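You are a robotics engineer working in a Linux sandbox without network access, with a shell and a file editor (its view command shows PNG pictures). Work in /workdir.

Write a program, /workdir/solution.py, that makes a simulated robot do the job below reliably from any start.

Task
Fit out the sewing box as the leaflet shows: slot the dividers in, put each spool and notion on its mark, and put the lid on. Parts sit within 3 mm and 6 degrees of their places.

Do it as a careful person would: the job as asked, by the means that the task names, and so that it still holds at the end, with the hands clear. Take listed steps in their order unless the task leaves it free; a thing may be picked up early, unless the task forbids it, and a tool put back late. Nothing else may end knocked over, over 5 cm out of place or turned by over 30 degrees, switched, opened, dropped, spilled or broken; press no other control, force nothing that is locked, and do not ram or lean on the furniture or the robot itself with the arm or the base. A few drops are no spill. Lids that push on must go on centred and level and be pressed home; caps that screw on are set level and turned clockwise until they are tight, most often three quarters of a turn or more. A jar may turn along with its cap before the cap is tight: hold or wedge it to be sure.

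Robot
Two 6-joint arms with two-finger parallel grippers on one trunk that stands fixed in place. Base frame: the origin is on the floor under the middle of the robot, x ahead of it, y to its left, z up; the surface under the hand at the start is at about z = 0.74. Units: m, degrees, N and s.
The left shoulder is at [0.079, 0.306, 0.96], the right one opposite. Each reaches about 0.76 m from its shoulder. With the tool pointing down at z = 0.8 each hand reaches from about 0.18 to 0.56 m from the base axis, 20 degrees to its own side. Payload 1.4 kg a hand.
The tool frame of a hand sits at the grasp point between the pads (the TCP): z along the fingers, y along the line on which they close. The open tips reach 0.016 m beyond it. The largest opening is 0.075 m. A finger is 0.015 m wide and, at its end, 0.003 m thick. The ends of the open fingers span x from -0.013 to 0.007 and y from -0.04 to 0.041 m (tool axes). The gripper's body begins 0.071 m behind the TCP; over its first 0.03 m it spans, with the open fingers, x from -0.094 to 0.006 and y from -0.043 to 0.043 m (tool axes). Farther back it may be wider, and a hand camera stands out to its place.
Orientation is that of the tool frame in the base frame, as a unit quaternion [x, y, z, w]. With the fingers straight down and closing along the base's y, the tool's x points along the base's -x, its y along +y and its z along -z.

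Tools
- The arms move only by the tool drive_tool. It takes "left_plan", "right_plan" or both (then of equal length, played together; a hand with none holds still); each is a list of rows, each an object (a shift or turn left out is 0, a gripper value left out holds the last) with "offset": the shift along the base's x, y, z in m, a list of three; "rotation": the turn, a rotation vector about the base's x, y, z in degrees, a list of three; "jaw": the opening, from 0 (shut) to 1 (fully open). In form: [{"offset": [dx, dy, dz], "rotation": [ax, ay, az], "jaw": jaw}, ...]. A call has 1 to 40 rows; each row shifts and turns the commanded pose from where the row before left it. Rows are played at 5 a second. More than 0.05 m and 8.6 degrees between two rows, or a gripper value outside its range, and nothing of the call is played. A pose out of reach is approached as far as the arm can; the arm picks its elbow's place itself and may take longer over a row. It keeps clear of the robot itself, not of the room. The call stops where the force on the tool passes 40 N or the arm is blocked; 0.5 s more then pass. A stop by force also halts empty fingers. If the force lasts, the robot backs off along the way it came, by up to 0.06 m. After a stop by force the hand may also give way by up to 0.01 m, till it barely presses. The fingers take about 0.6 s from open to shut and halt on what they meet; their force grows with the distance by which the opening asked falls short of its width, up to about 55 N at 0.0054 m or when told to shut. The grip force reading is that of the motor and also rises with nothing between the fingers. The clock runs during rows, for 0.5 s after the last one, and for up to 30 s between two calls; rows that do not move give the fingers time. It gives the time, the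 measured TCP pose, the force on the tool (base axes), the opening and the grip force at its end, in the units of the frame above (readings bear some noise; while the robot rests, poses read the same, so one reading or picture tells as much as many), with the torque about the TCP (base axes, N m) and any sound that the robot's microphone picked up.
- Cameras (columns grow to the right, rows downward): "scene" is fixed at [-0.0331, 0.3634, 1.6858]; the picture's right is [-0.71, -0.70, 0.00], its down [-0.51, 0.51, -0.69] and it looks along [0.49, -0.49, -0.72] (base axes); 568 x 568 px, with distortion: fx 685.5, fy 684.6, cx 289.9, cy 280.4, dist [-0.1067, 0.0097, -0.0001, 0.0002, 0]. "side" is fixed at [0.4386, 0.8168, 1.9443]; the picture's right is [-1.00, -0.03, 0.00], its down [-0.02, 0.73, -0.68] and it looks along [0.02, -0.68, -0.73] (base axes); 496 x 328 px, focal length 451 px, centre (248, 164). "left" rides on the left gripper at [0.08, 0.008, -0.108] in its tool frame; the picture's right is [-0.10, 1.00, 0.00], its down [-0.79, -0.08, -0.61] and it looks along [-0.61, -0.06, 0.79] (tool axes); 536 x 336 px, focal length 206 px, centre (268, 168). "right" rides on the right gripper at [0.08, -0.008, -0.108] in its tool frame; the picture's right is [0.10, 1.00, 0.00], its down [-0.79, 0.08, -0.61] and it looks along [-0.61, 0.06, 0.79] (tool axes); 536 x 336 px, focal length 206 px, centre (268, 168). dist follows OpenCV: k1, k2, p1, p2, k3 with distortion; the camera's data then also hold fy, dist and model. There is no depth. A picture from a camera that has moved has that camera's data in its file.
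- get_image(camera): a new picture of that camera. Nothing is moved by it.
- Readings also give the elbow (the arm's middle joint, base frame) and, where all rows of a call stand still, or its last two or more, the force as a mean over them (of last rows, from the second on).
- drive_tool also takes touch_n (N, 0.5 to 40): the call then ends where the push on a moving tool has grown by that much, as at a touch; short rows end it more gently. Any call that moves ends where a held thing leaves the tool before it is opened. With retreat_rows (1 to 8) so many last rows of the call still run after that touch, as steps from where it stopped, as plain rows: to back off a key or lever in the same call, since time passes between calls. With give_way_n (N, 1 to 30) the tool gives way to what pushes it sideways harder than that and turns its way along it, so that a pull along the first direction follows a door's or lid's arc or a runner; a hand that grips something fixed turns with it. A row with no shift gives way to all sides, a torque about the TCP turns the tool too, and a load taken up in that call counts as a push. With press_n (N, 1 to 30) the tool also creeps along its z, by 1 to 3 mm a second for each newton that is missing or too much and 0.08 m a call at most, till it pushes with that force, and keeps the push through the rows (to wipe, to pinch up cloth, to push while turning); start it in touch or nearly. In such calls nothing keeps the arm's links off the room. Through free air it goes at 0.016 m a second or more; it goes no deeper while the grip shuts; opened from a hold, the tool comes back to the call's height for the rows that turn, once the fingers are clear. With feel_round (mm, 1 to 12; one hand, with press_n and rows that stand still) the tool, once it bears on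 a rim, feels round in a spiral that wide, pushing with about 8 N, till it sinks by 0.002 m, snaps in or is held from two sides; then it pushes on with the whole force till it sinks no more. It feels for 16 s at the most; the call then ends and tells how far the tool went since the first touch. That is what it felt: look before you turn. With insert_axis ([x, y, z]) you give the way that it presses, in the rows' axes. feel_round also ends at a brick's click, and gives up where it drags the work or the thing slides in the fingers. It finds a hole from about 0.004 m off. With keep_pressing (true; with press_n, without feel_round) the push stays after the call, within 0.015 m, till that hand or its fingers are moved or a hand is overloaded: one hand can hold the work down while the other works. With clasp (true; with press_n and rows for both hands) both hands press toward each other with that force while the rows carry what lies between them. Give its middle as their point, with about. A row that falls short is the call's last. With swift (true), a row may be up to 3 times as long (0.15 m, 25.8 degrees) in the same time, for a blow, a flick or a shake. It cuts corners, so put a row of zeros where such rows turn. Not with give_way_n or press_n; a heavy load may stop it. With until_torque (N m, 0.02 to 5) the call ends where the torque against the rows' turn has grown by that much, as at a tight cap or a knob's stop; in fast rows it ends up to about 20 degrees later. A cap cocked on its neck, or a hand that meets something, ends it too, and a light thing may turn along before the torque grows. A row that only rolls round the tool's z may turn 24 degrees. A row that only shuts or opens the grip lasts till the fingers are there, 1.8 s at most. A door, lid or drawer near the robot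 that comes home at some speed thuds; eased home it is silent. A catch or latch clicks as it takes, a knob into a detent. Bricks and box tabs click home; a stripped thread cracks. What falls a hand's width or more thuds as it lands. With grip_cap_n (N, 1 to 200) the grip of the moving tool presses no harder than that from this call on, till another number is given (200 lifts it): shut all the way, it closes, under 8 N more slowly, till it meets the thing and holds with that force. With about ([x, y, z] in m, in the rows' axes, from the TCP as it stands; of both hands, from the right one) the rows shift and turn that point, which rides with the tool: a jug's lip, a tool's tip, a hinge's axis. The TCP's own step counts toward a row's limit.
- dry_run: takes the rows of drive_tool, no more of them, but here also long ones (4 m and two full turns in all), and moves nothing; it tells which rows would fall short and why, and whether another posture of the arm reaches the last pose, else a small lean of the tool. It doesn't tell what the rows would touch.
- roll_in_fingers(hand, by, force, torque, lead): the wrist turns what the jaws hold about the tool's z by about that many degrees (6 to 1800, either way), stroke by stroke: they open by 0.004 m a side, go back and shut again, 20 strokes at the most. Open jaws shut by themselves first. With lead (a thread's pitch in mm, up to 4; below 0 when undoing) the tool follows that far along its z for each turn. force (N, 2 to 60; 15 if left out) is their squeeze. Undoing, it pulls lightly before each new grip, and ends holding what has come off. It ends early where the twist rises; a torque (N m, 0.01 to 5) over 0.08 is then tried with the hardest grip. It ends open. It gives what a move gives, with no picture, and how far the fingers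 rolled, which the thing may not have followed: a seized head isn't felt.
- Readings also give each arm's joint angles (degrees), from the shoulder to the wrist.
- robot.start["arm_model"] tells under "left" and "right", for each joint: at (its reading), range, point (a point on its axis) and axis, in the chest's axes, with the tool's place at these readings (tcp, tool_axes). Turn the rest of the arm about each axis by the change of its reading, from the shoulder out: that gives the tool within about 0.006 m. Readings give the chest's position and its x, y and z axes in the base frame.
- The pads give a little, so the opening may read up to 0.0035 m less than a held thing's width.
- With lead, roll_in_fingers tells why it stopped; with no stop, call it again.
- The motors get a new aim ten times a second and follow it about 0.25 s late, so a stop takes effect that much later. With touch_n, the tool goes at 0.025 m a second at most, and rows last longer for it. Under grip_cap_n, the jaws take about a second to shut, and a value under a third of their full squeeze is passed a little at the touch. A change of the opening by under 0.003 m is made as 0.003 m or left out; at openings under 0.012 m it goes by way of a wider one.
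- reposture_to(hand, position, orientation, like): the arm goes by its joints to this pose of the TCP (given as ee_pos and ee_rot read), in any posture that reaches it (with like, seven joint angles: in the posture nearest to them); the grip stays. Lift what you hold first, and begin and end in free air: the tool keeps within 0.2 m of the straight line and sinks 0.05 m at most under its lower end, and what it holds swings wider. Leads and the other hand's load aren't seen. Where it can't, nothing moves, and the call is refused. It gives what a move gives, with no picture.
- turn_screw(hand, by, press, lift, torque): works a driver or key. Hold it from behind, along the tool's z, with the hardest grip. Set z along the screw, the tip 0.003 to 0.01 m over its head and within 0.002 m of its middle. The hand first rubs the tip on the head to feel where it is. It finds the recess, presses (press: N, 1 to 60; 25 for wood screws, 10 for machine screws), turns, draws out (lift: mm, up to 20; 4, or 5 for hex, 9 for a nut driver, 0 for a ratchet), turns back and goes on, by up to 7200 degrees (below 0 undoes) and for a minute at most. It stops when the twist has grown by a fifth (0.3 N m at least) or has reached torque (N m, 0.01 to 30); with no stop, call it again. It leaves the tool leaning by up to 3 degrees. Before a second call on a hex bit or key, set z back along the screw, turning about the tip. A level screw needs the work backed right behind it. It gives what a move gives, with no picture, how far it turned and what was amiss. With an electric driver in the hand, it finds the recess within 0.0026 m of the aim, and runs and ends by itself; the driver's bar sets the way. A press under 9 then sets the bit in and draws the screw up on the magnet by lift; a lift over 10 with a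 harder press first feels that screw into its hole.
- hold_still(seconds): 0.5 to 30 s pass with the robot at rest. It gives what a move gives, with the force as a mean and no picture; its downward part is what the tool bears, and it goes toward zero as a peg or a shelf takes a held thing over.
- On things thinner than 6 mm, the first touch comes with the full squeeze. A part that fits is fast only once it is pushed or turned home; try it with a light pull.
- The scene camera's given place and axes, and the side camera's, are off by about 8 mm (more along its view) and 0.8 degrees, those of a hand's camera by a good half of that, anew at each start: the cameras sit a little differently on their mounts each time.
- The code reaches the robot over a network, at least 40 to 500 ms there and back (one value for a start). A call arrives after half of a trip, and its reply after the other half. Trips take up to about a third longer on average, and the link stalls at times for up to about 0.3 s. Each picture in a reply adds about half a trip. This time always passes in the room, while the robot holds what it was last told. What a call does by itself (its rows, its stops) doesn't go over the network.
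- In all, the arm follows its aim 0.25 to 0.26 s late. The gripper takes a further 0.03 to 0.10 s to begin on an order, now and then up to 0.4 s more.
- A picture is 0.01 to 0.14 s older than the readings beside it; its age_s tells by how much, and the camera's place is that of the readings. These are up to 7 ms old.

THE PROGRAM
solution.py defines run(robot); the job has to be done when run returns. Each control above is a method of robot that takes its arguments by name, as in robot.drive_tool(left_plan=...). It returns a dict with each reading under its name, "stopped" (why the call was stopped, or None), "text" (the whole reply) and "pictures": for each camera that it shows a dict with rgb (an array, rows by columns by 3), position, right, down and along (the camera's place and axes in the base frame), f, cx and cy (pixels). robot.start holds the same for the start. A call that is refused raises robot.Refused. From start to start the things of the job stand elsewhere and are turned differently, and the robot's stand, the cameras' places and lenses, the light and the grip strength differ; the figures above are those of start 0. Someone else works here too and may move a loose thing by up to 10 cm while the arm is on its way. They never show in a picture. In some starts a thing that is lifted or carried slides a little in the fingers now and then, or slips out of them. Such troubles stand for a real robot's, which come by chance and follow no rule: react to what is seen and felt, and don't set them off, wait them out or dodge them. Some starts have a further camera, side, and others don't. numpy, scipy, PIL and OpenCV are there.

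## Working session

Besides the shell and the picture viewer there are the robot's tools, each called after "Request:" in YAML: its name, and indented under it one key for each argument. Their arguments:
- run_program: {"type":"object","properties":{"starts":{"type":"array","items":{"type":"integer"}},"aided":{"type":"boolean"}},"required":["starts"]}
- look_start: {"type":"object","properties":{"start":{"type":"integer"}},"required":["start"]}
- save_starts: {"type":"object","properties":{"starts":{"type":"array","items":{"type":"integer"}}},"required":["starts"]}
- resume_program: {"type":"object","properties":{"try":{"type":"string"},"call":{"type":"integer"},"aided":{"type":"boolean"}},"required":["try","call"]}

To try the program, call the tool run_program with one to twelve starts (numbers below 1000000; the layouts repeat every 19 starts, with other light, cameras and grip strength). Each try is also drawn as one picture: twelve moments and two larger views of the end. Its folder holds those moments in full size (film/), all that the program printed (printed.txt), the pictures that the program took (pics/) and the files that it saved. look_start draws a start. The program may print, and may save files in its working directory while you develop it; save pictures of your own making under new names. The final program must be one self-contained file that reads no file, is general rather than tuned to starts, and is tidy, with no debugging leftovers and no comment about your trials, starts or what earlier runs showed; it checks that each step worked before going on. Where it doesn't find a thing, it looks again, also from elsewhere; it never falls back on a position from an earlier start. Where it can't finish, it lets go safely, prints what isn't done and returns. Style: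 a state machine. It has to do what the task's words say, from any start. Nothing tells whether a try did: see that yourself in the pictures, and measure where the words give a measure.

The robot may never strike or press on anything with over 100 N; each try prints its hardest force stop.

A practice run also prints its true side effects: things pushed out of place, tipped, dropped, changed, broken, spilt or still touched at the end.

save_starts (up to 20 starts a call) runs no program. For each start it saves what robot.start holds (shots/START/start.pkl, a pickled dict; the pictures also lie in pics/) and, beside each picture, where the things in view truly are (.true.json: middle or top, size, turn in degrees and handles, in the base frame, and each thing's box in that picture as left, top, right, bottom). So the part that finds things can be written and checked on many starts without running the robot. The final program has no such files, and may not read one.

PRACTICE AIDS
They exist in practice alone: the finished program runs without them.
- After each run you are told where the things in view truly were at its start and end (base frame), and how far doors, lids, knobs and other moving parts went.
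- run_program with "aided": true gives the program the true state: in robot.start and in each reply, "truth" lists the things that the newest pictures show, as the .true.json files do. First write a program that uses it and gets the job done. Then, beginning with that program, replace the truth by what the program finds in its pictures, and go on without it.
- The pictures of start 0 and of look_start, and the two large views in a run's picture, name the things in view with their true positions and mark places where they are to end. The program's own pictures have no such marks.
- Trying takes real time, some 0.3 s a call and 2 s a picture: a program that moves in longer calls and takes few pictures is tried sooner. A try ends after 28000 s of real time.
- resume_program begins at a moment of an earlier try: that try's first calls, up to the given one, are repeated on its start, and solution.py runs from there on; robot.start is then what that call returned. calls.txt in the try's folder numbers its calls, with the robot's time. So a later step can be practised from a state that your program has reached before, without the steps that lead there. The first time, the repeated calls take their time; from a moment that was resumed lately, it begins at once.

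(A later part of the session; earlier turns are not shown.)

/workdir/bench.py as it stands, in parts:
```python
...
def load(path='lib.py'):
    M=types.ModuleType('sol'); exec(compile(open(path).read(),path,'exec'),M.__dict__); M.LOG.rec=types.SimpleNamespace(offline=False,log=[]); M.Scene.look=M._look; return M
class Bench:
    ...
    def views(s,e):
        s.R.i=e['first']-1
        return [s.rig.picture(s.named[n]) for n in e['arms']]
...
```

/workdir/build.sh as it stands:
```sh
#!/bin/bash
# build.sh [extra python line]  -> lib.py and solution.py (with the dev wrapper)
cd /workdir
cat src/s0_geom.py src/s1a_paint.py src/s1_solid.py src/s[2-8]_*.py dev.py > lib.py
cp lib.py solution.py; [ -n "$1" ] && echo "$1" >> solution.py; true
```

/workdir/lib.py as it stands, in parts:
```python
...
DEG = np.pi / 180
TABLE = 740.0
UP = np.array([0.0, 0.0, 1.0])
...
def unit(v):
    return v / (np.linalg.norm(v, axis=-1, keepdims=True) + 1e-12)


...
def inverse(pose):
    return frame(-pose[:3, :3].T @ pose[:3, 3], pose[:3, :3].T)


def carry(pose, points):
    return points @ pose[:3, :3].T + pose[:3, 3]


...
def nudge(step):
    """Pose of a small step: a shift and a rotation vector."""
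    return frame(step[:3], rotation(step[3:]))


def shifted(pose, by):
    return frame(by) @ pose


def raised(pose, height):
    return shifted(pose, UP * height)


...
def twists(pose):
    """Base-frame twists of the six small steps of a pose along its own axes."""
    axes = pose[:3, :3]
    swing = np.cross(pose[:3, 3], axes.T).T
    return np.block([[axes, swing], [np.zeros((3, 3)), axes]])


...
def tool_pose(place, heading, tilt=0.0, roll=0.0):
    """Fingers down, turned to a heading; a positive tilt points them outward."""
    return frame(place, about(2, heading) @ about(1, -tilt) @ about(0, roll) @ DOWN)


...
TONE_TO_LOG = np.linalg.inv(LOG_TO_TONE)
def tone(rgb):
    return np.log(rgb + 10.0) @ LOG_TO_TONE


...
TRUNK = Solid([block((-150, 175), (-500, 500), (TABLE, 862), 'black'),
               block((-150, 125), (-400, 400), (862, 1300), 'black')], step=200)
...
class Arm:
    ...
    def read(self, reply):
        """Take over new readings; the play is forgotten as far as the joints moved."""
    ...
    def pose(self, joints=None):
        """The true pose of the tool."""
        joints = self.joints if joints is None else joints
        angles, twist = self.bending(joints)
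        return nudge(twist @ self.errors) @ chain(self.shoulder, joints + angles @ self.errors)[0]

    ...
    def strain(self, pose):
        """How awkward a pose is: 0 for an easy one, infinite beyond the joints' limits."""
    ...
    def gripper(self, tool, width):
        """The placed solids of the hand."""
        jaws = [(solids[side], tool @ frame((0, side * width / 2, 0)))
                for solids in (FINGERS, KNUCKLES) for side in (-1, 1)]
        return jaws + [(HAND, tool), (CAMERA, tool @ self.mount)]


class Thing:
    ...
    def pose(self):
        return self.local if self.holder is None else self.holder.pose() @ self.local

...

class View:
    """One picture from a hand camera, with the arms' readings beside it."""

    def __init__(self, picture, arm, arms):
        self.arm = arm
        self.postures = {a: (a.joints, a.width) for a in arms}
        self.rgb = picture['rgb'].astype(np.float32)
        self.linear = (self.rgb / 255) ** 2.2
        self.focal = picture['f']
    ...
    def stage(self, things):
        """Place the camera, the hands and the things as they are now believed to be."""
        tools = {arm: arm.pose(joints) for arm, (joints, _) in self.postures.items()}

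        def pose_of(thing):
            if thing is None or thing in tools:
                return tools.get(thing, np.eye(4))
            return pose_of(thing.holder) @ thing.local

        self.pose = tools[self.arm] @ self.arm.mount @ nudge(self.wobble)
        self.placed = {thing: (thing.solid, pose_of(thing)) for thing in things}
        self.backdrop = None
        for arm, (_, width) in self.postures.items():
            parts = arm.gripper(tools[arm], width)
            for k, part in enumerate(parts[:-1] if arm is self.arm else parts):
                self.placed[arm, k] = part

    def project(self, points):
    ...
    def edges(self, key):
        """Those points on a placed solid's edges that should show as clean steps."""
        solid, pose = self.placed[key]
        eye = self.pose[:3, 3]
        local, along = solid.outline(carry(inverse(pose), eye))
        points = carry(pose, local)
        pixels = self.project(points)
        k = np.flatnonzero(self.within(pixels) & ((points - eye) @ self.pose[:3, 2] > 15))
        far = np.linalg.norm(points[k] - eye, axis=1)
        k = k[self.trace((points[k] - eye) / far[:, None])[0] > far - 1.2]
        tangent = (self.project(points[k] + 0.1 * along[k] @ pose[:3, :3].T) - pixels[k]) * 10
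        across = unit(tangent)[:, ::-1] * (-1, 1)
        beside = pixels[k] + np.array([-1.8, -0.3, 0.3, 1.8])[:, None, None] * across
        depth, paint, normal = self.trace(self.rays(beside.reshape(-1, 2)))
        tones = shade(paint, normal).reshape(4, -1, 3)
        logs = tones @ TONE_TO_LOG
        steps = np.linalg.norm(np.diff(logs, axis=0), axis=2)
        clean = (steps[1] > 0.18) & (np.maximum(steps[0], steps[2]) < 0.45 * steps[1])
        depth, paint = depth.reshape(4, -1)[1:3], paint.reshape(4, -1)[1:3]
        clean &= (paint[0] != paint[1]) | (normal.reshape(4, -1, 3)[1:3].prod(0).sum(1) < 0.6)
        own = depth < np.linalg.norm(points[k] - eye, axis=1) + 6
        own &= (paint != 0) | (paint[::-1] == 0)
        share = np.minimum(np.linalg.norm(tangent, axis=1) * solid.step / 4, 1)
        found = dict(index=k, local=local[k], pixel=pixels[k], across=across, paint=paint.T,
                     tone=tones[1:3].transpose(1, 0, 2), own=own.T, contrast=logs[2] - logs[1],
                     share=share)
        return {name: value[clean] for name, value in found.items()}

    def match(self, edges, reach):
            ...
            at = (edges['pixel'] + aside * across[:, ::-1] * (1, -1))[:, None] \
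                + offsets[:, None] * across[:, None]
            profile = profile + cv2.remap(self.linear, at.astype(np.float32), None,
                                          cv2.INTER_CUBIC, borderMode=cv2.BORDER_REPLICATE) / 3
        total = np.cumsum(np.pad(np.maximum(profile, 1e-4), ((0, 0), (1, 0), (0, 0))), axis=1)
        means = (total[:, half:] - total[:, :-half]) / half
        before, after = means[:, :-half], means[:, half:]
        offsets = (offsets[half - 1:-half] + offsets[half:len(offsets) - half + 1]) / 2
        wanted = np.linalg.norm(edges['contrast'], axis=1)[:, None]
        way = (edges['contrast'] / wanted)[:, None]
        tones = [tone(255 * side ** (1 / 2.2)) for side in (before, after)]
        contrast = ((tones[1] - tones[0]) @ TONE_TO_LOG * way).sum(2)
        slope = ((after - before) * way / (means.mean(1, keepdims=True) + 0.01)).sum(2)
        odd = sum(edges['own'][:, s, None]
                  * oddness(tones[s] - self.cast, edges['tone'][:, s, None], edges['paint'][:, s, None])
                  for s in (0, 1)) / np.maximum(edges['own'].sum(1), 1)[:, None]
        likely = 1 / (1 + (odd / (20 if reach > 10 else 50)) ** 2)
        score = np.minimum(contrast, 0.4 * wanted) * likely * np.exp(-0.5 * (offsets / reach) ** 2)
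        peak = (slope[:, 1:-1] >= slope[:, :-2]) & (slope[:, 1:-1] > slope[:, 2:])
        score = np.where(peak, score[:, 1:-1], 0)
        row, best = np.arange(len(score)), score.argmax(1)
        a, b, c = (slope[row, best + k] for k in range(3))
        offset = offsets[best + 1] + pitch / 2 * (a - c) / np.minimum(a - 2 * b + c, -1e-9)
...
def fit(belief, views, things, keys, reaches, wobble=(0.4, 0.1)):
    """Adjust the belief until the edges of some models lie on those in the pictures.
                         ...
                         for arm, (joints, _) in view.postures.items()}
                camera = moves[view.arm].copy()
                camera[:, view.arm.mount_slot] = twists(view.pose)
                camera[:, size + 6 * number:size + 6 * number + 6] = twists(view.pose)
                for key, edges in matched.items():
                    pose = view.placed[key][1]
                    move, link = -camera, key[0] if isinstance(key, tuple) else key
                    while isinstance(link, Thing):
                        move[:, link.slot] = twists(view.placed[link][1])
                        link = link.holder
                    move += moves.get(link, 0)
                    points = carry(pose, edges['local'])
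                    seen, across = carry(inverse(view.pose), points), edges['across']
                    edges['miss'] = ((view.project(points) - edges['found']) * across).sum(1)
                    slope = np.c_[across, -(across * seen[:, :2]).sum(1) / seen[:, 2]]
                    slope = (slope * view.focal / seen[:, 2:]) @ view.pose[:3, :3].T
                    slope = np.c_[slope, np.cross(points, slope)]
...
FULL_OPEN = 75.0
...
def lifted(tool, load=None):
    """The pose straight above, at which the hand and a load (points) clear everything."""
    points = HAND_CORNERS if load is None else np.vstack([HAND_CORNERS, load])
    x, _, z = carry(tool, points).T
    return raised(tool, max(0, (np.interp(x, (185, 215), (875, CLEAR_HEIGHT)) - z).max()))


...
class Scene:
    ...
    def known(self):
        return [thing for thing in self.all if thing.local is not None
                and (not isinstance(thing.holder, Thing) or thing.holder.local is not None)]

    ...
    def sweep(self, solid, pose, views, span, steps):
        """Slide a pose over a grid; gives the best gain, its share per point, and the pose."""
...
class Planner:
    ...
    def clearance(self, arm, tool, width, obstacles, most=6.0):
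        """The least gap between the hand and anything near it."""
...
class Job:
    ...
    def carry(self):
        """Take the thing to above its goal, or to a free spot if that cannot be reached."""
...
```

View /workdir/v/a.png

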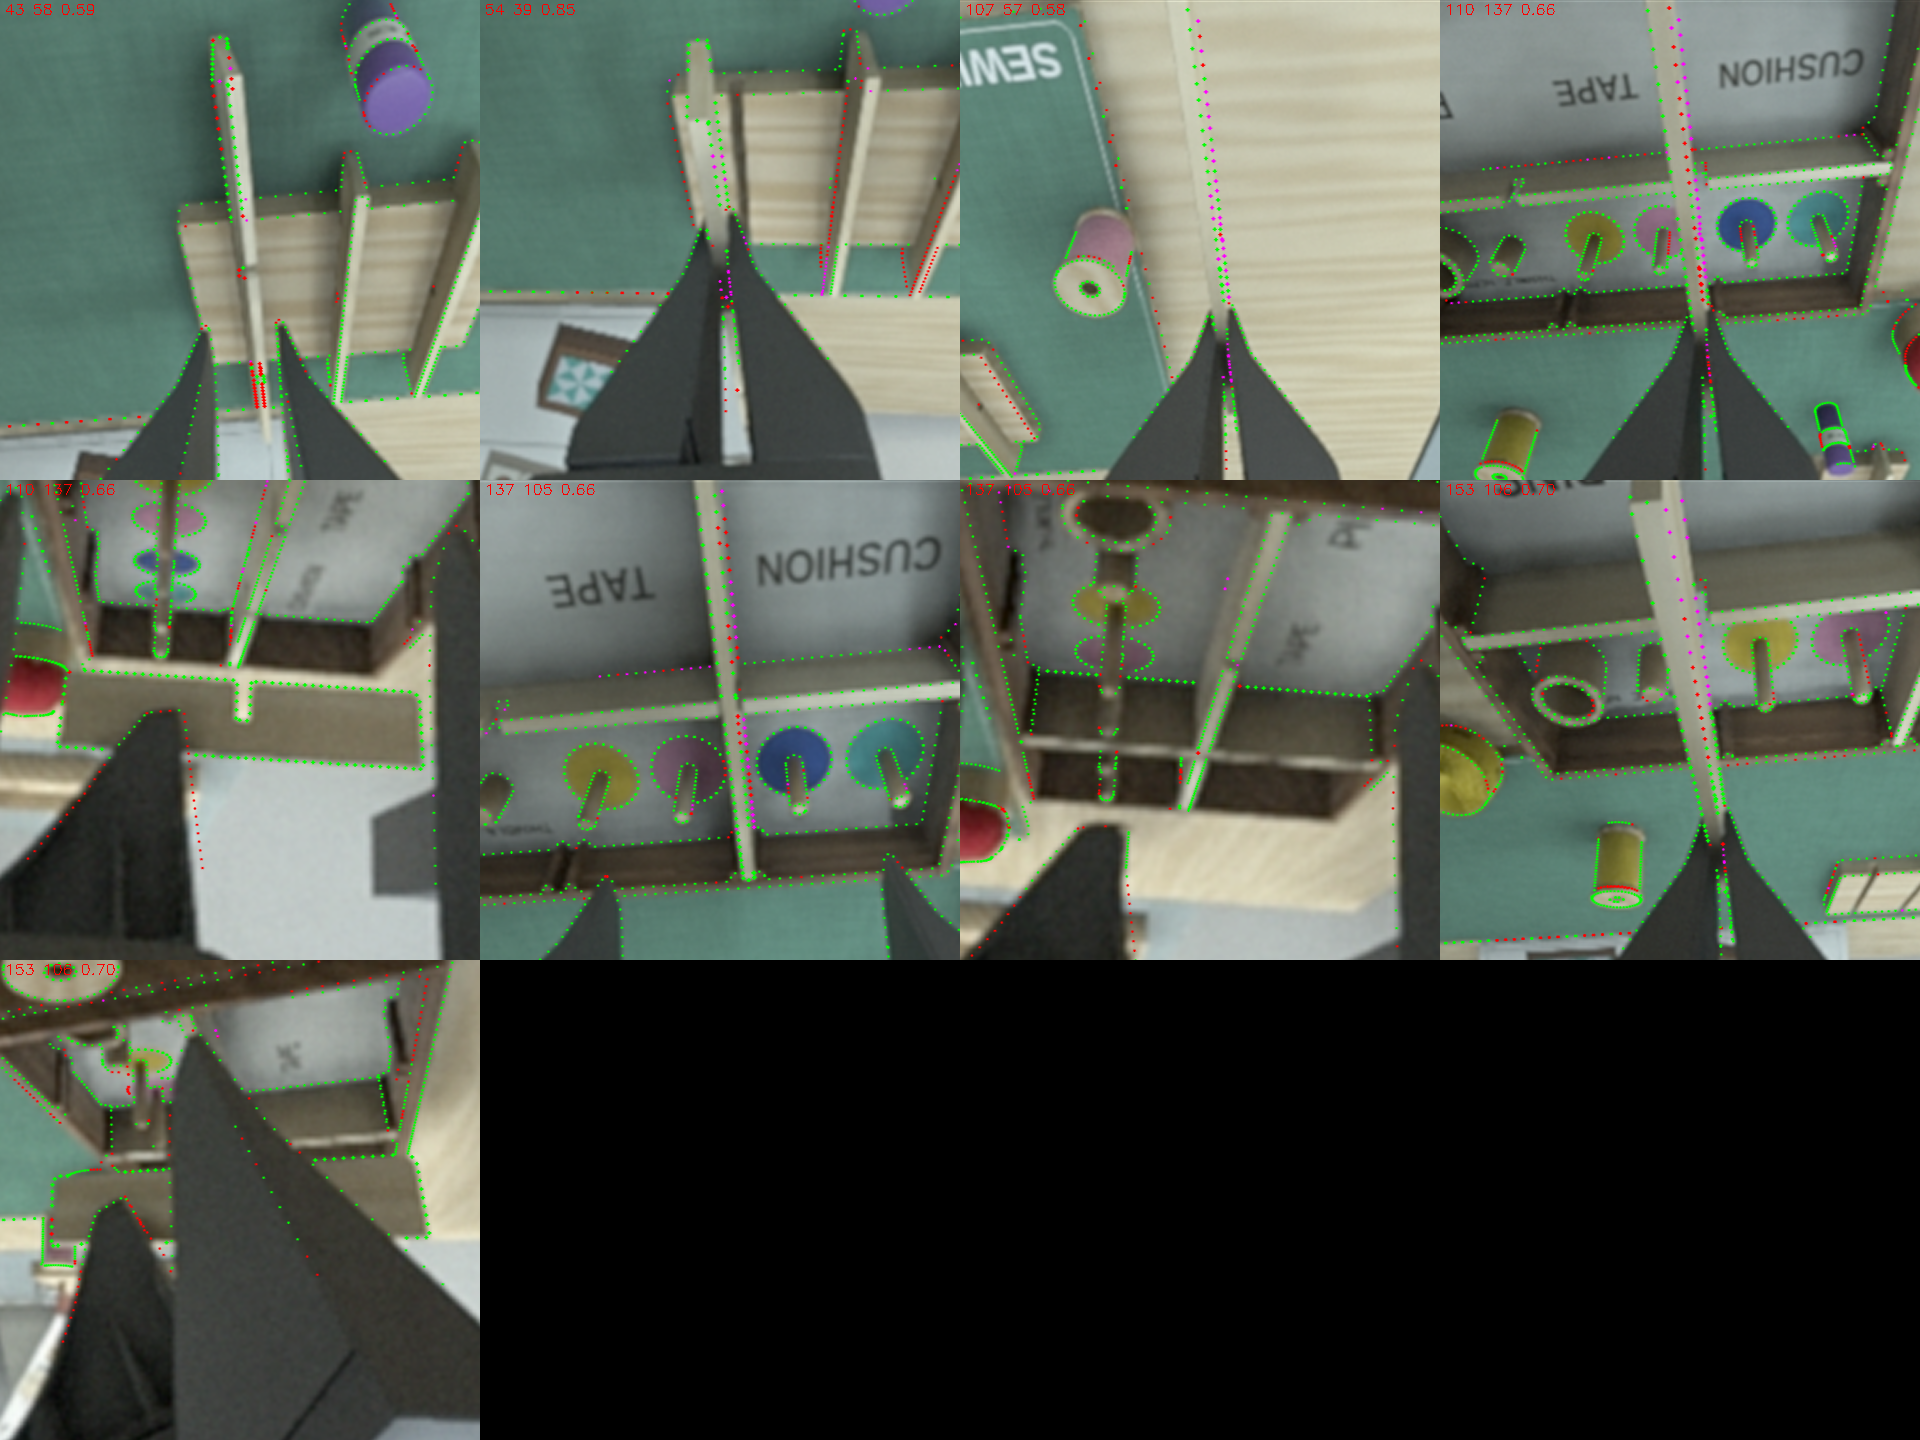

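```bash
cd /workdir; export OMP_NUM_THREADS=1 OPENBLAS_NUM_THREADS=1; cat sub.py; python - <<'E'
from sub import *
f='src/s4_vision.py'
s=open(f).read()
old=s[s.index("        wanted = np.linalg.norm(edges['contrast'], axis=1)[:, None]"):s.index("        odd = sum(edges['own']")]
new='''        wanted = np.linalg.norm(edges['contrast'], axis=1)[:, None]
        tones = [tone(255 * side ** (1 / 2.2)) for side in (before, after)]
        change = (tones[1] - tones[0]) @ TONE_TO_LOG
        contrast = np.max([trust * (change * unit(edges['contrast'] + shadow)[:, None]).sum(2)
                           for shadow, trust in SHADOWS.items()], 0)
        slope = np.linalg.norm((after - before) / (means.mean(1, keepdims=True) + 0.01), axis=2)
'''
s=s.replace(old,new)
s=s.replace("class View:","""# How much darker or lighter than expected one side of an edge may be, and the trust in that.
SHADOWS = {0: 1.0, -0.35: 0.8, 0.35: 0.8, -0.7: 0.6, 0.7: 0.6}


class View:""")
s=s.replace("""solid.step / 4, 1)
""","""solid.step / 4, 1)
        share *= np.where((paint[0] == paint[1]) & own.all(0), 0.4, 1)
""")
s=s.replace("""        tools = {arm: arm.pose(joints) for arm, (joints, _) in self.postures.items()}

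        def pose_of(thing):
            if thing is None or thing in tools:
                return tools.get(thing, np.eye(4))
            return pose_of(thing.holder) @ thing.local

        self.pose = tools[self.arm] @ self.arm.mount @ nudge(self.wobble)
        self.placed = {thing: (thing.solid, pose_of(thing)) for thing in things}
        self.backdrop = None
        for arm, (_, width) in self.postures.items():
            parts = arm.gripper(tools[arm], width)
            for k, part in enumerate(parts[:-1] if arm is self.arm else parts):
                self.placed[arm, k] = part
""","""        self.tools = {arm: arm.pose(joints) for arm, (joints, _) in self.postures.items()}
        self.pose = self.tools[self.arm] @ self.arm.mount @ nudge(self.wobble)
        self.placed = {thing: (thing.solid, self.pose_of(thing)) for thing in things}
        self.backdrop = None
        for arm, (_, width) in self.postures.items():
            parts = arm.gripper(self.tools[arm], width)
            for k, part in enumerate(parts[:-1] if arm is self.arm else parts):
                self.placed[arm, k] = part

    def pose_of(self, thing):
        if thing is None or thing in self.tools:
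            return self.tools.get(thing, np.eye(4))
        return self.pose_of(thing.holder) @ thing.local
""")
s=s.replace("twists(view.placed[link][1])","twists(view.pose_of(link))")
open(f,'w').write(s)
E
./build.sh; cat > b_gain.py <<'E'
import sys,bench,numpy as np,collections,time
M=bench.load('lib.py'); S=collections.defaultdict(list); rng=np.random.default_rng(0)
for run in sys.argv[2:]:
    B=bench.Bench(M,run)
    for e in B.E[::int(sys.argv[1])]:
        if run=='015_start5' and e['first']>320: continue
        arms,focus=B.set(e,'after'); V=B.views(e); known=B.scene.known()
        for v,w in zip(V,e['wobble']): v.wobble=w.copy()
        q=M.fit(B.scene.belief,V,known,known,(3,2))
        for t in known[1:]:
            if q[t][0]<10 or (t not in focus and rng.random()>.3): continue
            for v in V: v.stage([x for x in known if x is not t])
            g=B.scene.sweep(t.solid,t.pose(),V,0,0)[1]
            a=rng.uniform(0,6.3); g2=B.scene.sweep(t.solid,M.shifted(t.pose(),np.array([np.cos(a),np.sin(a),0])*(60 if t.solid.radius<60 else 90)),V,0,0)[1]
            S[t.name.split()[-1],t in focus].append((q[t][1],g,g2))
for n,x in sorted(S.items()):
    x=np.array(x); print('%-22s n %3d share'%(n,len(x)),np.percentile(x[:,0],[0,5,50]),'gain',np.percentile(x[:,1],[0,5,50]),'false',np.percentile(x[:,2],[50,90,100]))
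E
python b_gain.py 3 015_start2 015_start5 015_start1 015_start0; cat v/b0.txt
```

```text
def sub(f,a,b):
    f='/workdir/src/'+f if not f.startswith('/') else f
    s=open(f).read(); assert s.count(a)==1,(f,a,s.count(a)); open(f,'w').write(s.replace(a,b))
def span(f,a,z,b):
    f='/workdir/src/'+f; s=open(f).read(); i=s.index(a); j=s.index(z,i) if z else len(s); open(f,'w').write(s[:i]+b+s[j:])Traceback (most recent call last):
  File "/workdir/b_gain.py", line 4, in <module>
    B=bench.Bench(M,run)
  File "/workdir/bench.py", line 6, in __init__
    s.M=M; s.run=run; s.R=rp.Replay(run); s.E=pickle.load(open(f'/workdir/v/bench_{run}.pkl','rb')); s.job=M.Job(s.R); s.scene=s.job.scene; s.rig=s.job.rig
                                                          ~~~~^^^^^^^^^^^^^^^^^^^^^^^^^^^^^^^^^^^^
FileNotFoundError: [Errno 2] No such file or directory: '/workdir/v/bench_015_start0.pkl'
```

```bash
cd /workdir; cat t_find.py; cat t_plan.py
```

```text
from ds import *
import sys
NM={'sewing box':'box','long divider':'long divider','short divider':'short divider','teal wooden spool':'teal spool','blue wooden spool':'blue spool','pink wooden spool':'pink spool','yellow wooden spool':'yellow spool','brass thimble':'thimble','needle case':'needle case','red pincushion':'pincushion','rolled measuring tape':'measuring tape','safety pin tin':'pin tin','sewing box lid':'lid'}
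def compare(sc,truth,q):
    out=[]
    for th in sc.all:
        ts=[t for t in truth if th.name.endswith(NM.get(t['name'],'?'))]
        if th.local is None: out.append(f'MISSING {th.name}'); continue
        if not ts: continue
        t=min(ts,key=lambda t:np.linalg.norm(1000*np.array(t['centre'])-th.centre())); e=th.centre()-1000*np.array(t['centre']); dl=lean_of(th.pose())/DEG-t['tilt']
        if th in sc.spools.values() and t['tilt']>100: dl=lean_of(th.pose())/DEG-(180-t['tilt'])
        dy=wrap(yaw_of(th.pose())-t['yaw']*DEG)/DEG if th is sc.box else wrap(2*(yaw_of(th.pose())-t['yaw']*DEG))/2/DEG if th not in sc.small else 0
        if np.linalg.norm(e)>4.5 or abs(dl)>4 or abs(dy)>1.5 or q[th][1]<.5: out.append(f'{th.name} {e.round(0)} lean{dl:+.0f}({t["tilt"]}) yaw{dy:+.1f} q{q[th][1]:.2f}')
    return out
if __name__=='__main__':
  S.DEBUG='-v' in sys.argv
  for run in [r for r in sys.argv[1:] if r[0]!='-']:
    t=time.time(); belief,rig,V=views_of(run,12); sc=Scene(rig,belief); b=sc.find_board(V); q=sc.find_all(V)
    print(run,'%.2f %.0fs'%(b,time.time()-t),compare(sc,[x for v in V for x in v.truth],q),flush=True)
  mont([draw(v,1) for v in V],'v/a.png',3)
from ds import *
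import sys,pickle,os,json,glob
def truth(i):
    T={}
    for f in glob.glob(f'shots/{i}/pics/*.true.json'):
        for t in json.load(open(f))['things']: T[t['name'],tuple(t['centre'])]=t
    return list(T.values())
def scene_of(i,seed=0):
    class R: start=rp.start(i)
    job=Job(R); sc=job.scene; by={KEY[k]:None for k in KEY}; rng=np.random.default_rng(i+seed)
    if seed:
        for a in job.rig.arms: C=sc.belief.cov[a.slot,a.slot]; a.correct(rng.multivariate_normal(np.zeros(len(C)),C))
    m=dict(box=sc.box,long=sc.dividers[0],thimble=sc.thimble,needles=sc.needles,cushion=sc.cushion,tape=sc.tape,tin=sc.tin,lid=sc.lid,board=sc.board,**sc.spools)
    T=truth(i); T.sort(key=lambda t:t['name']!='green project board')
    for t in T:
        k=KEY.get(t['name']); c=1000*np.array(t['centre'])
        if k=='board': sc.board.local=flat(c[0],c[1],TABLE)
        elif k=='long':
            sc.rack.local=flat(c[0],c[1]+42,748); sc.rack.solid=RACK
            for d,y in zip(sc.dividers,RACK_ROWS): d.holder=sc.rack; d.local=frame((0,y,4))
        elif k in m:
            R_=about(2,t['yaw']*DEG)@about(1,(t['tilt'] or 0)*DEG)
            if k in('box','lid'): m[k].local=flat(c[0],c[1],round(t['foot_top_z'][0]*1000),t['yaw']*DEG)
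            else: m[k].local=frame(c,R_)@frame(-m[k].solid.middle)
    return job
ht=lambda T:'(%.0f,%.0f h%.0f t%.0f)'%(*T[:2,3],np.arctan2(-T[0,1],T[1,1])/DEG,np.arcsin(np.clip(-T[2,0],-1,1))/DEG)
def play(job,full):
    P=job.planner; sc=job.scene; t0=time.time(); out=[]; todo=list(P.seats); n=0
    while todo and n<45:
        if P.box_is_handy(): th=todo[0]
        else: th=sc.box
        if th.local is None: out.append('missing '+th.name); todo.pop(0); continue
        S.LOG.rec=S._Rec; m=P.move_for(th); n+=1
        if m is None:
            out.append('NONE '+th.name)
            if th is sc.box: break
            todo.pop(0); continue
        x=m.thing; tool=x.pose()@m.grip.pose; x.holder=m.arm; x.local=inverse(m.grip.pose); g=P.goal_for(m); x.holder=None; x.local=sc.box.pose()@g if m.final else g; T=x.local@m.grip.pose
        costs=[[w for w in l.split() if '.' in w or w=='inf'][0] for l in S.LOG.lines]; S.LOG.lines.clear()
        if full or not m.final and (x is not sc.box or len(costs)>2) or min(map(float,costs))>2: out.append(f"{x.name[:9]} {m.arm.name[0]} {ht(tool)+ht(T) if full or x is sc.lid else ''}{'F' if m.final else ''}{','.join(c[:3] for c in costs)}")
        if m.final: todo.pop(0); x.put(x.local,1,1,sc.box)
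    return n,'%.0fs'%(time.time()-t0),('\n   ' if full else ' | ').join(out)
if __name__=='__main__':
    for i in sys.argv[1:]:
        if i!='-v': print(i,*play(scene_of(int(i),1),'-v' in sys.argv),flush=True)
```

```bash
cd /workdir; export OMP_NUM_THREADS=1 OPENBLAS_NUM_THREADS=1; cat v/b0.txt; python b_gain.py 3 015_start2 015_start5 015_start1 & python t_find.py 008_start2 009_start0 009_start3 009_start6 009_start10 009_start13 009_start16 009_start18 | cut -c1-400; wait
```

```text
('box', False)         n  11 share [0.53 0.63 0.85] gain [0.05 0.76 2.73] false [-1.11  0.    1.36]
('box', True)          n  96 share [0.74 0.78 0.9 ] gain [1.   1.14 3.12] false [-1.7  -0.3   2.33]
('case', False)        n  20 share [0.79 0.81 0.94] gain [0.25 1.05 2.6 ] false [-5.02 -3.56  0.  ]
('case', True)         n   9 share [0.74 0.75 0.83] gain [0.75 0.89 2.58] false [-5.61 -2.96 -0.48]
('divider', False)     n  54 share [0.47 0.64 0.93] gain [0.23 0.53 2.78] false [-1.22  0.    1.28]
('divider', True)      n  69 share [0.37 0.46 0.68] gain [-0.77 -0.41  0.44] false [-1.8  -0.67  1.03]
('lid', False)         n  29 share [0.61 0.63 0.78] gain [1.49 2.52 3.37] false [0.   2.27 2.41]
('lid', True)          n   5 share [0.69 0.69 0.7 ] gain [2.22 2.22 2.37] false [-0.15  0.59  0.65]
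('pincushion', False)  n  30 share [0.58 0.63 0.92] gain [0.89 1.24 2.38] false [-4.07  0.    0.83]
('pincushion', True)   n   7 share [0.49 0.53 0.67] gain [1.41 1.44 1.97] false [-4.72 -3.57 -2.98]
('rack', False)        n  41 share [0.32 0.55 0.91] gain [2.42 2.72 4.42] false [-1.26  1.06  3.85]
('spool', False)       n  87 share [0.24 0.62 0.88] gain [-0.12  0.79  3.01] false [-3.3   0.    0.87]
('spool', True)        n  41 share [0.6  0.69 0.81] gain [0.59 1.11 2.34] false [-3.38 -1.95 -0.63]
('tape', False)        n  18 share [0.5  0.55 0.81] gain [2.28 2.84 4.14] false [-5.42 -1.49  0.85]
('tape', True)         n   9 share [0.54 0.56 0.74] gain [0.68 0.7  2.42] false [-5.54 -3.07 -2.91]
('thimble', False)     n  23 share [0.56 0.72 1.  ] gain [-0.3   0.94  2.04] false [-4.77  0.    0.  ]
('thimble', True)      n   6 share [0.79 0.82 0.93] gain [-0.06 -0.02  1.87] false [-5.15 -2.99 -2.82]
('tin', False)         n  22 share [0.7  0.8  0.91] gain [1.06 1.61 2.15] false [-4.11 -2.42 -1.57]
('tin', True)          n  10 share [0.82 0.85 0.92] gain [1.62 1.63 2.15] false [-4.41 -2.65 -1.92]
008_start2 0.67 46s []
009_start0 0.77 48s []
009_start3 0.74 45s []
009_start6 0.78 34s []
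009_start10 0.65 33s []
009_start13 0.76 30s []
009_start16 0.73 34s []
009_start18 0.67 36s ['box [ 5. -1.  0.] lean+0(0) yaw-0.4 q0.92', 'long divider [ 6. -0. -0.] lean+0(0) yaw-0.3 q0.89', 'first short divider [ 6.  0. -0.] lean+0(0) yaw-0.5 q0.85', 'second short divider [ 7.  0. -0.] lean+0(0) yaw-0.2 q0.84', 'yellow spool [ 4.  1. -0.] lean-0(90) yaw+0.0 q0.85', 'pink spool [6. 2. 0.] lean+1(0) yaw+0.0 q0.85', 'blue spool [6. 2. 0.] lean+1(0) yaw+0.0 q0.96', 'ne
```

```bash
cd /workdir; export OMP_NUM_THREADS=1 OPENBLAS_NUM_THREADS=1; cat v/b0.txt; cat > b_hand.py <<'E'
import sys,pickle,numpy as np
from lib import *
np.set_printoptions(precision=1,suppress=True,linewidth=200)
for run in sys.argv[2:]:
    E=pickle.load(open(f'v/bench_{run}.pkl','rb')); last=None; seq=[]
    def flush():
        if seq: print(run[4:],last,len(seq),*[np.array(seq[k]) for k in sorted({0,min(2,len(seq)-1),len(seq)-1})])
    for e in E:
        h=[a['held'] for a in e['after']['arms'] if a['held']]; h=h[0] if h else None
        if h!=last: flush(); seq=[]; last=h
        if h and sys.argv[1] in h:
            T=e['after']['things'][h][0]; I=inverse(T); n=T[:3,1]*np.sign(T[1,1]); p=carry(I,np.array([0,0,8.]))
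            seq.append([p[0],p[1],p[2],n[2]/DEG,n[0]/DEG,np.arcsin(T[2,0])/DEG])
    flush()
E
python b_hand.py divider 015_start2 015_start5 015_start1 015_start0
```

```text
015_start0 486 [1473 t=2884] CHECK lid 378s
start2 long divider 5 [-54.8   0.5  21.4  -0.4   0.   18.7] [-52.6   0.4  18.6  -0.1  -0.   18.4] [-52.9   0.4  18.7  -0.1   0.1  18.1]
start2 first short divider 3 [-32.9   0.1  22.7   0.4   0.6  17.2] [-32.8   0.6  25.2   2.   -0.4  14.3]
start2 first short divider 8 [26.7 -0.  21.4 -0.2 -0.3  7.8] [27.7  0.3 21.4 -0.5 -1.2  7.4] [28.2  0.3 21.1 -0.7 -1.3  7.7]
start2 second short divider 5 [35.9  0.1 21.4 -0.3  0.3 27.9] [36.8  0.2 20.2  0.1  0.2 28.2] [37.2  0.1 20.2  0.1  0.2 28.4]
start5 long divider 6 [-53.8   0.2  21.3   1.    0.6  18. ] [-54.1   0.   20.4   0.4  -0.1  18.5] [-53.8   0.1  21.    0.6  -0.   18.1]
start5 first short divider 5 [26.7  0.  23.3  0.7 -0.4 36.5] [26.7  0.2 22.5  0.6 -0.6 35.7] [27.1  0.3 22.   0.6 -0.6 35.7]
start5 second short divider 6 [28.8 -0.1 25.2  0.1 -0.5 28.1] [27.3 -0.  21.8  0.1 -0.6 28. ] [27.6  0.2 21.6  0.  -1.  27.9]
start1 long divider 29 [ 1.1  0.2 25.  -2.5 -0.6 18.4] [ 3.1  0.2 24.1 -1.4 -0.5 19.2] [ 5.4 -0.5 21.5 -2.1  0.  14. ]
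start1 long divider 40 [-16.    0.1  21.1  -0.1   0.5   9.8] [-16.5   0.4  20.2  -0.7   0.2  10.4] [-12.1  -0.2  14.7  -1.   -0.    5.4]
start1 long divider 33 [-14.3   0.1  21.7  -0.3   0.9  18.1] [-14.7   0.3  21.4  -0.7   0.4  20. ] [-10.2  -1.   16.8  -1.8   0.2  12.6]
start1 long divider 8 [23.5 -0.1 20.3 -0.4  0.9  8.2] [22.3 -0.  20.6 -0.9  0.9  7.9] [22.3  0.  21.  -1.2  0.8 10.1]
start1 first short divider 5 [-32.9   0.4  21.4   0.1   0.5   8.7] [-32.3   0.5  19.5   0.7   0.9   7.8] [-32.2   0.5  19.4   0.8   0.8   7.7]
start1 second short divider 5 [-34.5   0.1  21.9   0.2   0.7   8.8] [-34.7   0.1  20.3   0.6   1.1   8.1] [-34.1   0.3  20.5   0.5   1.1   7.4]
start0 long divider 5 [-55.    0.1  20.9   1.9   1.8  27.9] [-55.4  -0.2  21.4   0.6   0.2  28.1] [-55.7  -0.2  21.2   0.5   0.1  28. ]
start0 first short divider 3 [-25.    0.3  22.1  -0.2   0.2  43.9] [-26.    0.3  21.9  -0.3   0.3  44.5]
start0 first short divider 5 [25.8  0.2 21.8  0.1  0.3  7.9] [25.7  0.3 22.7  0.4  0.4  7.8] [25.7  0.2 23.   0.9  0.6  8. ]
start0 second short divider 3 [-14.2   0.3  23.5   0.3   0.5  44.6] [-15.    0.3  23.7   0.1   0.4  44.2]
start0 second short divider 8 [26.   0.1 22.3 -0.   0.3  7.9] [30.7  0.3 23.9  0.   0.3  5.1] [29.8  0.2 24.2  3.5  1.4  5.4]
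```

```bash
cd /workdir; export OMP_NUM_THREADS=1 OPENBLAS_NUM_THREADS=1; cat > b_view.py <<'E'
import sys,bench,numpy as np,itertools
M=bench.load('lib.py'); globals().update({k:v for k,v in vars(M).items() if not k.startswith('__')})
np.set_printoptions(precision=1,suppress=True,linewidth=200)
for run in sys.argv[1:]:
    B=bench.Bench(M,run); seen=set()
    for e in B.E:
        if 'LINE_UP' in e['state'] and len(e['arms'])==2 and e['focus'][0] not in seen:
            seen.add(e['focus'][0]); (worker,arm),(t,box)=B.set(e,'after'); P=B.job.planner; goal=box.pose()@P.seats[t].pose; target=goal[:3,3]+20*UP
            tool=raised(worker.pose(),-55); cam=(arm.pose()@arm.mount)[:3,3]-target
            obstacles=worker.gripper(tool,40)+[(t.solid,tool@t.local)]; R=[]
            for x,y,h,tilt in itertools.product(range(220,500,30),(80,110,140,170,200,240),range(-160,161,20),(0,15,30)):
                pose=lifted(tool_pose((x,target[1]+y*arm.side,TABLE),h*DEG,tilt*DEG)); camera=pose@arm.mount; r,d,a=carry(inverse(camera),target)
                if a>0 and abs(r)<.8*a and -.55<d/a<.05:
                    s=camera[:3,3]-target; off=np.arccos(abs(unit(s[:2])@goal[:2,0]))/DEG; st=arm.strain(pose)
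                    if st<2 and np.linalg.norm(s)<340: R.append((-off,x,y,h,tilt,st,s,pose))
            out=[]
            for r in sorted(R,key=lambda r:r[0]):
                if P.clearance(arm,r[-1],FULL_OPEN,obstacles,35)>=35 and P.clearance(arm,r[-1],FULL_OPEN,[(TRUNK,np.eye(4))],12)>=12:
                    out.append('off%.0f x%d y%d h%d t%d s%.1f'%(-r[0],*r[1:6])+str(r[6].round()))
                    if len(out)==2: break
            print(run[4:],t.name[:9],worker.name,'had off%.0f'%(np.arccos(abs(unit(cam[:2])@goal[:2,0]))/DEG),cam.round(),*out)
E
python b_view.py 015_start0 015_start1 015_start2 015_start5
```

```text
start0 long divi right had off27 [131. 250. 122.] off85 x220 y80 h60 t0 s0.8[-128.   13.  235.] off83 x250 y80 h60 t0 s0.5[-98.  13. 181.]
start0 first sho left had off86 [ -24. -305.  113.] off90 x310 y200 h80 t30 s0.2[  -5. -317.  114.] off89 x310 y170 h80 t30 s0.2[  -5. -287.  114.]
start0 second sh left had off86 [ -26. -304.  116.] off89 x310 y200 h80 t30 s0.1[  -6. -317.  114.] off89 x310 y170 h80 t30 s0.1[  -6. -287.  114.]
start1 long divi left had off6 [  27. -281.  115.] off54 x490 y80 h120 t30 s0.5[ 247. -182.  115.] off46 x490 y80 h100 t30 s0.2[ 208. -199.  115.]
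start1 first sho left had off84 [ -33. -310.  115.] off90 x280 y200 h100 t30 s0.3[  -2. -319.  114.] off90 x280 y170 h100 t30 s0.3[  -2. -289.  114.]
start1 second sh left had off84 [  28. -282.  116.] off90 x280 y200 h100 t30 s0.2[  -2. -319.  114.] off90 x280 y170 h100 t30 s0.2[  -2. -289.  114.]
start1 lid right had off10 [ 54. 316. 110.] off46 x490 y80 h-100 t30 s0.2[212. 204. 106.] off42 x490 y110 h-100 t30 s0.2[212. 234. 106.]
start2 long divi left had off26 [ 119. -240.  116.] off83 x220 y80 h-60 t0 s0.5[-140.  -18.  226.] off71 x220 y110 h-60 t0 s0.3[-140.  -48.  226.]
start2 first sho left had off84 [  30. -280.  116.] off90 x280 y170 h100 t30 s0.2[   0. -284.  115.] off90 x280 y200 h100 t30 s0.3[   0. -314.  115.]
start2 second sh left had off83 [ -31. -269.  115.] off90 x280 y200 h100 t30 s0.4[  -0. -314.  115.] off90 x280 y170 h100 t30 s0.3[  -0. -284.  115.]
start2 lid right had off9 [ 50. 319. 104.] off74 x220 y110 h60 t0 s0.6[-140.   40.  219.] off70 x250 y110 h60 t0 s0.4[-110.   40.  165.]
start5 long divi left had off27 [ 121. -238.  119.] off70 x220 y110 h-60 t0 s0.4[-136.  -49.  229.] off55 x490 y80 h120 t30 s0.7[ 249. -177.  118.]
start5 first sho left had off84 [  31. -278.  118.] off90 x250 y200 h120 t15 s0.3[   0. -282.  153.] off90 x250 y170 h120 t15 s0.2[   0. -252.  153.]
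start5 second sh left had off84 [ -29. -267.  118.] off90 x250 y200 h120 t15 s0.8[   0. -282.  153.] off90 x280 y200 h100 t30 s0.4[   2. -315.  118.]
```

```bash
cd /workdir; f(){ grep -v '^     look\|centred' $1 | sed -n "$2" | cut -c1-$3 | awk '/^\[/{printf "\n%s",$0;next}{sub(/^ +/," ");printf "%s",$0}' | cut -c1-420; }; f runs/015_start0/log.txt '/^\[155 /,/^\[295 /p' 100;  f runs/015_start1/log.txt '/^\[246 /,/^\[576 /p' 220 | grep -v LINE_UP
```

```text
[155 t=354] CHOOSE  plan second short divider final 0.26 ('left', 20, array([25.2,  0. , 29.9]), 8)
[155 t=354] APPROACH second short divider follow second short divider 71 0.55
[161 t=364] GRASP second short divider grasp miss [ 0.3 -0.6 -0.3] width 2.8 4 55.0
[168 t=377] CARRY second short divider
[170 t=388] LINE_UP second short divider seen [-1.7 -1.2 49.6 -2.  -0.5 58.6] [-0.7  0.   1. ] seen [ 0.1 -1.6 34.   0.1 -1.9 31.5] [-1.   0.5 -1.2] seen [ 0.4  0.9 32.4  0.4  0.9 30.6] [ 0.7 -1.  -1. ]
[182 t=402] INSERT second short divider seen [ 0.5 -0.3 18.   0.5 -0.4 17.6] [ 0.1 -0.5  1. ]
[185 t=413] LOWER second short divider follow second short divider 84 0.49 follow second short divider 57 0.56 seen [ 3.7 -1.8 -1.9  3.6 -1.1  2.4] [-1.1  0.2  1.2] seen [ 2.8 -1.6  3.3  2.8 -0.3  0.7] [-0.5  1.9  2.2] follow second short divider 43 0.5 follow second short divider 62 0.6 seen [ 1.6 -1.8 -0.5  1.6 -0.2  0.5] [1.8 1.7 3.6]
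[194 t=426] RELEASE second short divider
[199 t=440] CHECK second short divider misfit second short divider [-1.8  1.2 -0.1] 0.5 deg 1.5
[201 t=440] CHOOSE  plan yellow spool final 0.19 ('right', 44.8, array([-1. , -0.1, 42.9]), 10)
[201 t=440] APPROACH yellow spool
[208 t=459] GRASP yellow spool grasp miss [-0.3  0.2  0.8] width 27.7 28.8 21.2
[212 t=467] CARRY yellow spool
[213 t=475] LINE_UP yellow spool seen [-1.2  0.  54.4 -1.2  0.  54.4] [ 0.5  0.3 -1.1] seen [ 1.7  0.3 35.6  1.7  0.3 35.6] [0.2 0.3 0.7] seen [ 0.4  0.5 35.5  0.4  0.5 35.5] [-0.3 -0.4 -1. ]
[221 t=485] INSERT yellow spool seen [ 1.3  0.  21.2  1.3  0.  21.2] [-0.2  0.1  0.3]
[223 t=489] LOWER yellow spool seen [ 0.9  0.1 -0.2  0.9  0.1 -0.2] [-0.1 -0.1  1.2]
[227 t=495] RELEASE yellow spool
[232 t=506] CHECK yellow spool misfit yellow spool [ 0.4 -0.7 -0.2] 0.5 deg -5.0
[233 t=506] CHOOSE  plan pink spool final 0.12 ('left', 44.8, array([-1.9,  0.7, 42.6]), 20)
[233 t=506] APPROACH pink spool
[240 t=525] GRASP pink spool grasp miss [-0.4  0.3 -1.3] width 28.0 28.8 20.9
[247 t=538] CARRY pink spool
[248 t=545] LINE_UP pink spool seen [ 1.   2.2 55.7  1.   2.2 55.7] [-0.8 -0.1  0.3] seen [ 0.1 -0.  33.8  0.1 -0.  33.8] [-0.7  0.5 -0.4]
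[251 t=548] INSERT pink spool seen [-0.7  0.3 19.1 -0.7  0.3 19.1] [0.  0.3 0.3]
[253 t=551] LOWER pink spool seen [-0.6  0.6  1.7 -0.6  0.6  1.7] [-1.6  0.7  3.1] seen [-1.3  0.7  2.1 -1.3  0.7  2.1] [-1.2  1.3  4.1] seen [-1.8  0.8  2.  -1.8  0.8  2. ] [-1.8  1.7  6.7] seen [-1.7  0.8  1.8 -1.7  0.8  1.8] [-1.6  3.  10.2]
[273 t=584] LINE_UP pink spool seen [-0.2 -0.  35.3 -0.2 -0.  35.3] [ 0.2 -0.5  1.4]
[274 t=584] INSERT pink spool seen [ 2.5 -1.2 30.6  2.5 -1.2 30.6] [-0.6 -0.2  7.7]
[278 t=598] LINE_UP pink spool seen [-1.3  0.3 32.7 -1.3  0.3 32.7] [-0.3 -0.2 -0.1] seen [ 0.4  0.7 34.6  0.4  0.7 34.6] [0.1 0.4 0.1]
[282 t=602] INSERT pink spool seen [-1.4  0.6 19.9 -1.4  0.6 19.9] [ 0.1 -0.1  0.4]
[284 t=612] LOWER pink spool seen [-0.9  0.7  1.3 -0.9  0.7  1.3] [0.  0.1 3.6] seen [-0.9  0.7  1.3 -0.9  0.7  1.3] [-0.7  1.   3.1]
[289 t=619] RELEASE pink spool
[294 t=630] CHECK pink spool misfit pink spool [ 1.  -0.2 -0.1] 0.7 deg 21.3
[295 t=630] CHOOSE 

[246 t=487] GRASP long divider grasp miss [ 0.5  0.4 -0.1] width 2.9 4 59.2
[251 t=496] CARRY long divider
[259 t=515] INSERT long divider seen [ 0.6  2.6 21.   0.6  2.1 24.9] [-0.7  0.9  2.7]
[276 t=542] INSERT long divider seen [ 0.4  2.6 20.   0.4  2.6 23.5] [-0.7  0.2  2.6]
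[279 t=552] LOWER long divider seen [-0.1  1.8 10.5 -0.3  2.2 17.6] [-1.6  3.8 11.8] seen [-1.2  2.  13.7 -1.2  2.  15.3] [-1.5  3.6 14. ] seen [-1.7  2.1 15.1 -1.7  2.  13.6] [-1.4  3.3 18.3] seen [-2.   2.3 15.5 -2.   1.8 13.1] [-1.5  1.9 25.7]
[299 t=579] INSERT long divider seen [ 0.3  0.3 17.6  0.3 -0.3 17.2] [ 0.  -0.6  0.2]
[302 t=589] LOWER long divider seen [ 1.5  0.3 15.9  1.5  0.5 16.2] [-1.8  2.  11.2] seen [ 1.1  0.5 16.6  1.1  0.6 16.4] [-1.3  0.6 15.2] seen [ 1.2  0.6 16.7  1.2  0.7 16.1] [-2.   1.  19.3] seen [ 1.4  0.7 16.2  1.4  0.8 16.6] [-1.1  1.4 25.4]
[327 t=623] INSERT long divider seen [ 1.2  0.3 22.   1.2  1.  21.7] [-1.1  1.1  1.2]
[330 t=633] LOWER long divider !! None ['left hand out of reach, approached as far as the arm can: row 3 (row 3: the arm would meet the other arm; short by 0.006 m and 0.0 degrees)'] seen [ 1.4  0.5 21.7  1.4  1.  22. ] [0.4 0.2 3.7] !! None ['left hand out of reach, approached as far as the arm can: row 1 (row 1: the arm would meet the other arm; short by 0.005 m and 0.0 degrees)'] seen [ 1.4  0.5 21.6  1.4  1.1 21.
[358 t=664] INSERT long divider !! None ['left hand out of reach, approached as far as the arm can: row 26 (row 26: the arm would meet the other arm; short by 0.003 m and 1.0 degrees)'] seen [-0.8  4.5 21.2 -0.9  5.1 24.2] [ 0.7 -0.1  0.4]
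[361 t=672] LOWER long divider !! None ['left hand out of reach, approached as far as the arm can: row 2 (row 2: the arm would meet the other arm; short by 0.004 m and 0.0 degrees)'] seen [ 0.7  5.4 22.2  0.7  4.6 23.8] [0.4 0.5 0.3] !! None ['left hand out of reach, approached as far as the arm can: row 3 (row 3: the arm would meet the other arm; short by 0.006 m and 0.0 degrees)'] seen [ 3.   7.5 22.7  3.   6.5 24.
[383 t=697] INSERT long divider !! None ['left hand out of reach, approached as far as the arm can: row 4 (row 4: the arm would meet the other arm; short by 0.003 m and 0.0 degrees)'] seen [-0.2 -0.5 26.6 -0.3  1.3 25.5] [-0.8  0.5 -0.3]
[388 t=704] CARRY long divider
[390 t=718] SET_DOWN long divider
[395 t=726] RELEASE long divider
[400 t=736] CHECK long divider
[401 t=736] CHOOSE  plan long divider final 0.20 ('left', 20, array([-16.9,   0. ,  29.7]), 18)
[401 t=736] APPROACH long divider
[407 t=744] GRASP long divider grasp miss [-0.3  0.8  0.7] width 2.9 4 59.4
[412 t=753] CARRY long divider
[420 t=772] INSERT long divider seen [ 1.3  4.4 19.6  1.3  4.  25.9] [-0.6  0.2  1.3]
[433 t=795] INSERT long divider seen [ 4.2  1.3 18.1  4.   1.  25.4] [-1.   2.4  2.2]
[443 t=812] INSERT long divider seen [ 3.7  2.  18.8  3.6  1.1 24.6] [-0.8  1.1  2.3]
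[454 t=832] INSERT long divider seen [ 1.4  0.7 20.2  1.4  0.9 22.8] [-1.1  0.6  1.1]
[457 t=842] LOWER long divider seen [ 0.6  0.8  9.4  0.5  0.6 16.6] [-1.9  2.7 13.6] seen [-0.   1.  10.2 -0.1  0.8 16.6] [-1.6  4.6 12.9] seen [-0.3  0.9 11.3 -0.3  0.9 16.3] [-2.3  5.  20.4] seen [-0.2  1.2 12.6 -0.3  1.1 14.3] [-4.8  6.  25.1]
[476 t=866] INSERT long divider seen [-0.6 -1.5 18.8 -0.6 -2.  18.7] [0.1 1.  0.3]
[479 t=876] LOWER long divider seen [-0.5 -1.7 14.3 -0.5 -1.9 15.5] [-3.1  2.1 12.6] seen [-0.3 -1.5 13.9 -0.3 -2.2 16.5] [-2.8  2.8 15.6] seen [-0.1 -1.4 14.2 -0.1 -1.9 16.4] [-3.1  4.4 20. ] seen [-0.1 -1.2 14.4 -0.1 -1.5 15.7] [-4.2  5.7 26.9]
[498 t=900] INSERT long divider seen [ 2.1  1.6 19.1  2.1  1.  20.8] [-0.5  0.5  1.9]
[501 t=910] LOWER long divider seen [ 2.7  1.3 14.9  2.7  1.  19.2] [-2.1  2.6 14.6] seen [ 2.9  1.2 15.3  2.8  1.  19.2] [-1.9  3.1 19.1] seen [ 2.9  1.3 16.5  2.9  1.  17.5] [-2.6  3.3 20.8] seen [ 2.9  1.3 16.1  2.9  1.4 17.3] [-3.3  4.  28.4]
[515 t=932] CARRY long divider
[517 t=947] SET_DOWN long divider follow long divider 62 0.79
[522 t=954] RELEASE long divider
[527 t=964] CHECK long divider
[528 t=964] CHOOSE  plan long divider final 0.24 ('left', 20, array([25.2,  0. , 29.9]), 8)
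[528 t=964] APPROACH long divider
[534 t=972] GRASP long divider grasp miss [0.5 0.1 1. ] width 2.9 4 59.2
[538 t=980] CARRY long divider
[560 t=1015] INSERT long divider seen [ 0.1 -0.2 16.7  0.   0.4 16.5] [0.2 0.2 0.1]
[563 t=1025] LOWER long divider seen [-0.5 -0.   4.2 -0.6  0.3 -0.7] [0.1 0.2 1.5] seen [-0.8  0.1  2.7 -0.8  0.5 -0.6] [ 1.2 -1.2  2.5]
[569 t=1032] RELEASE long divider
[574 t=1043] CHECK long divider misfit long divider [ 1.2 -0.1 -0.2] 1.7 deg -0.0
[576 t=1043] CHOOSE 
```

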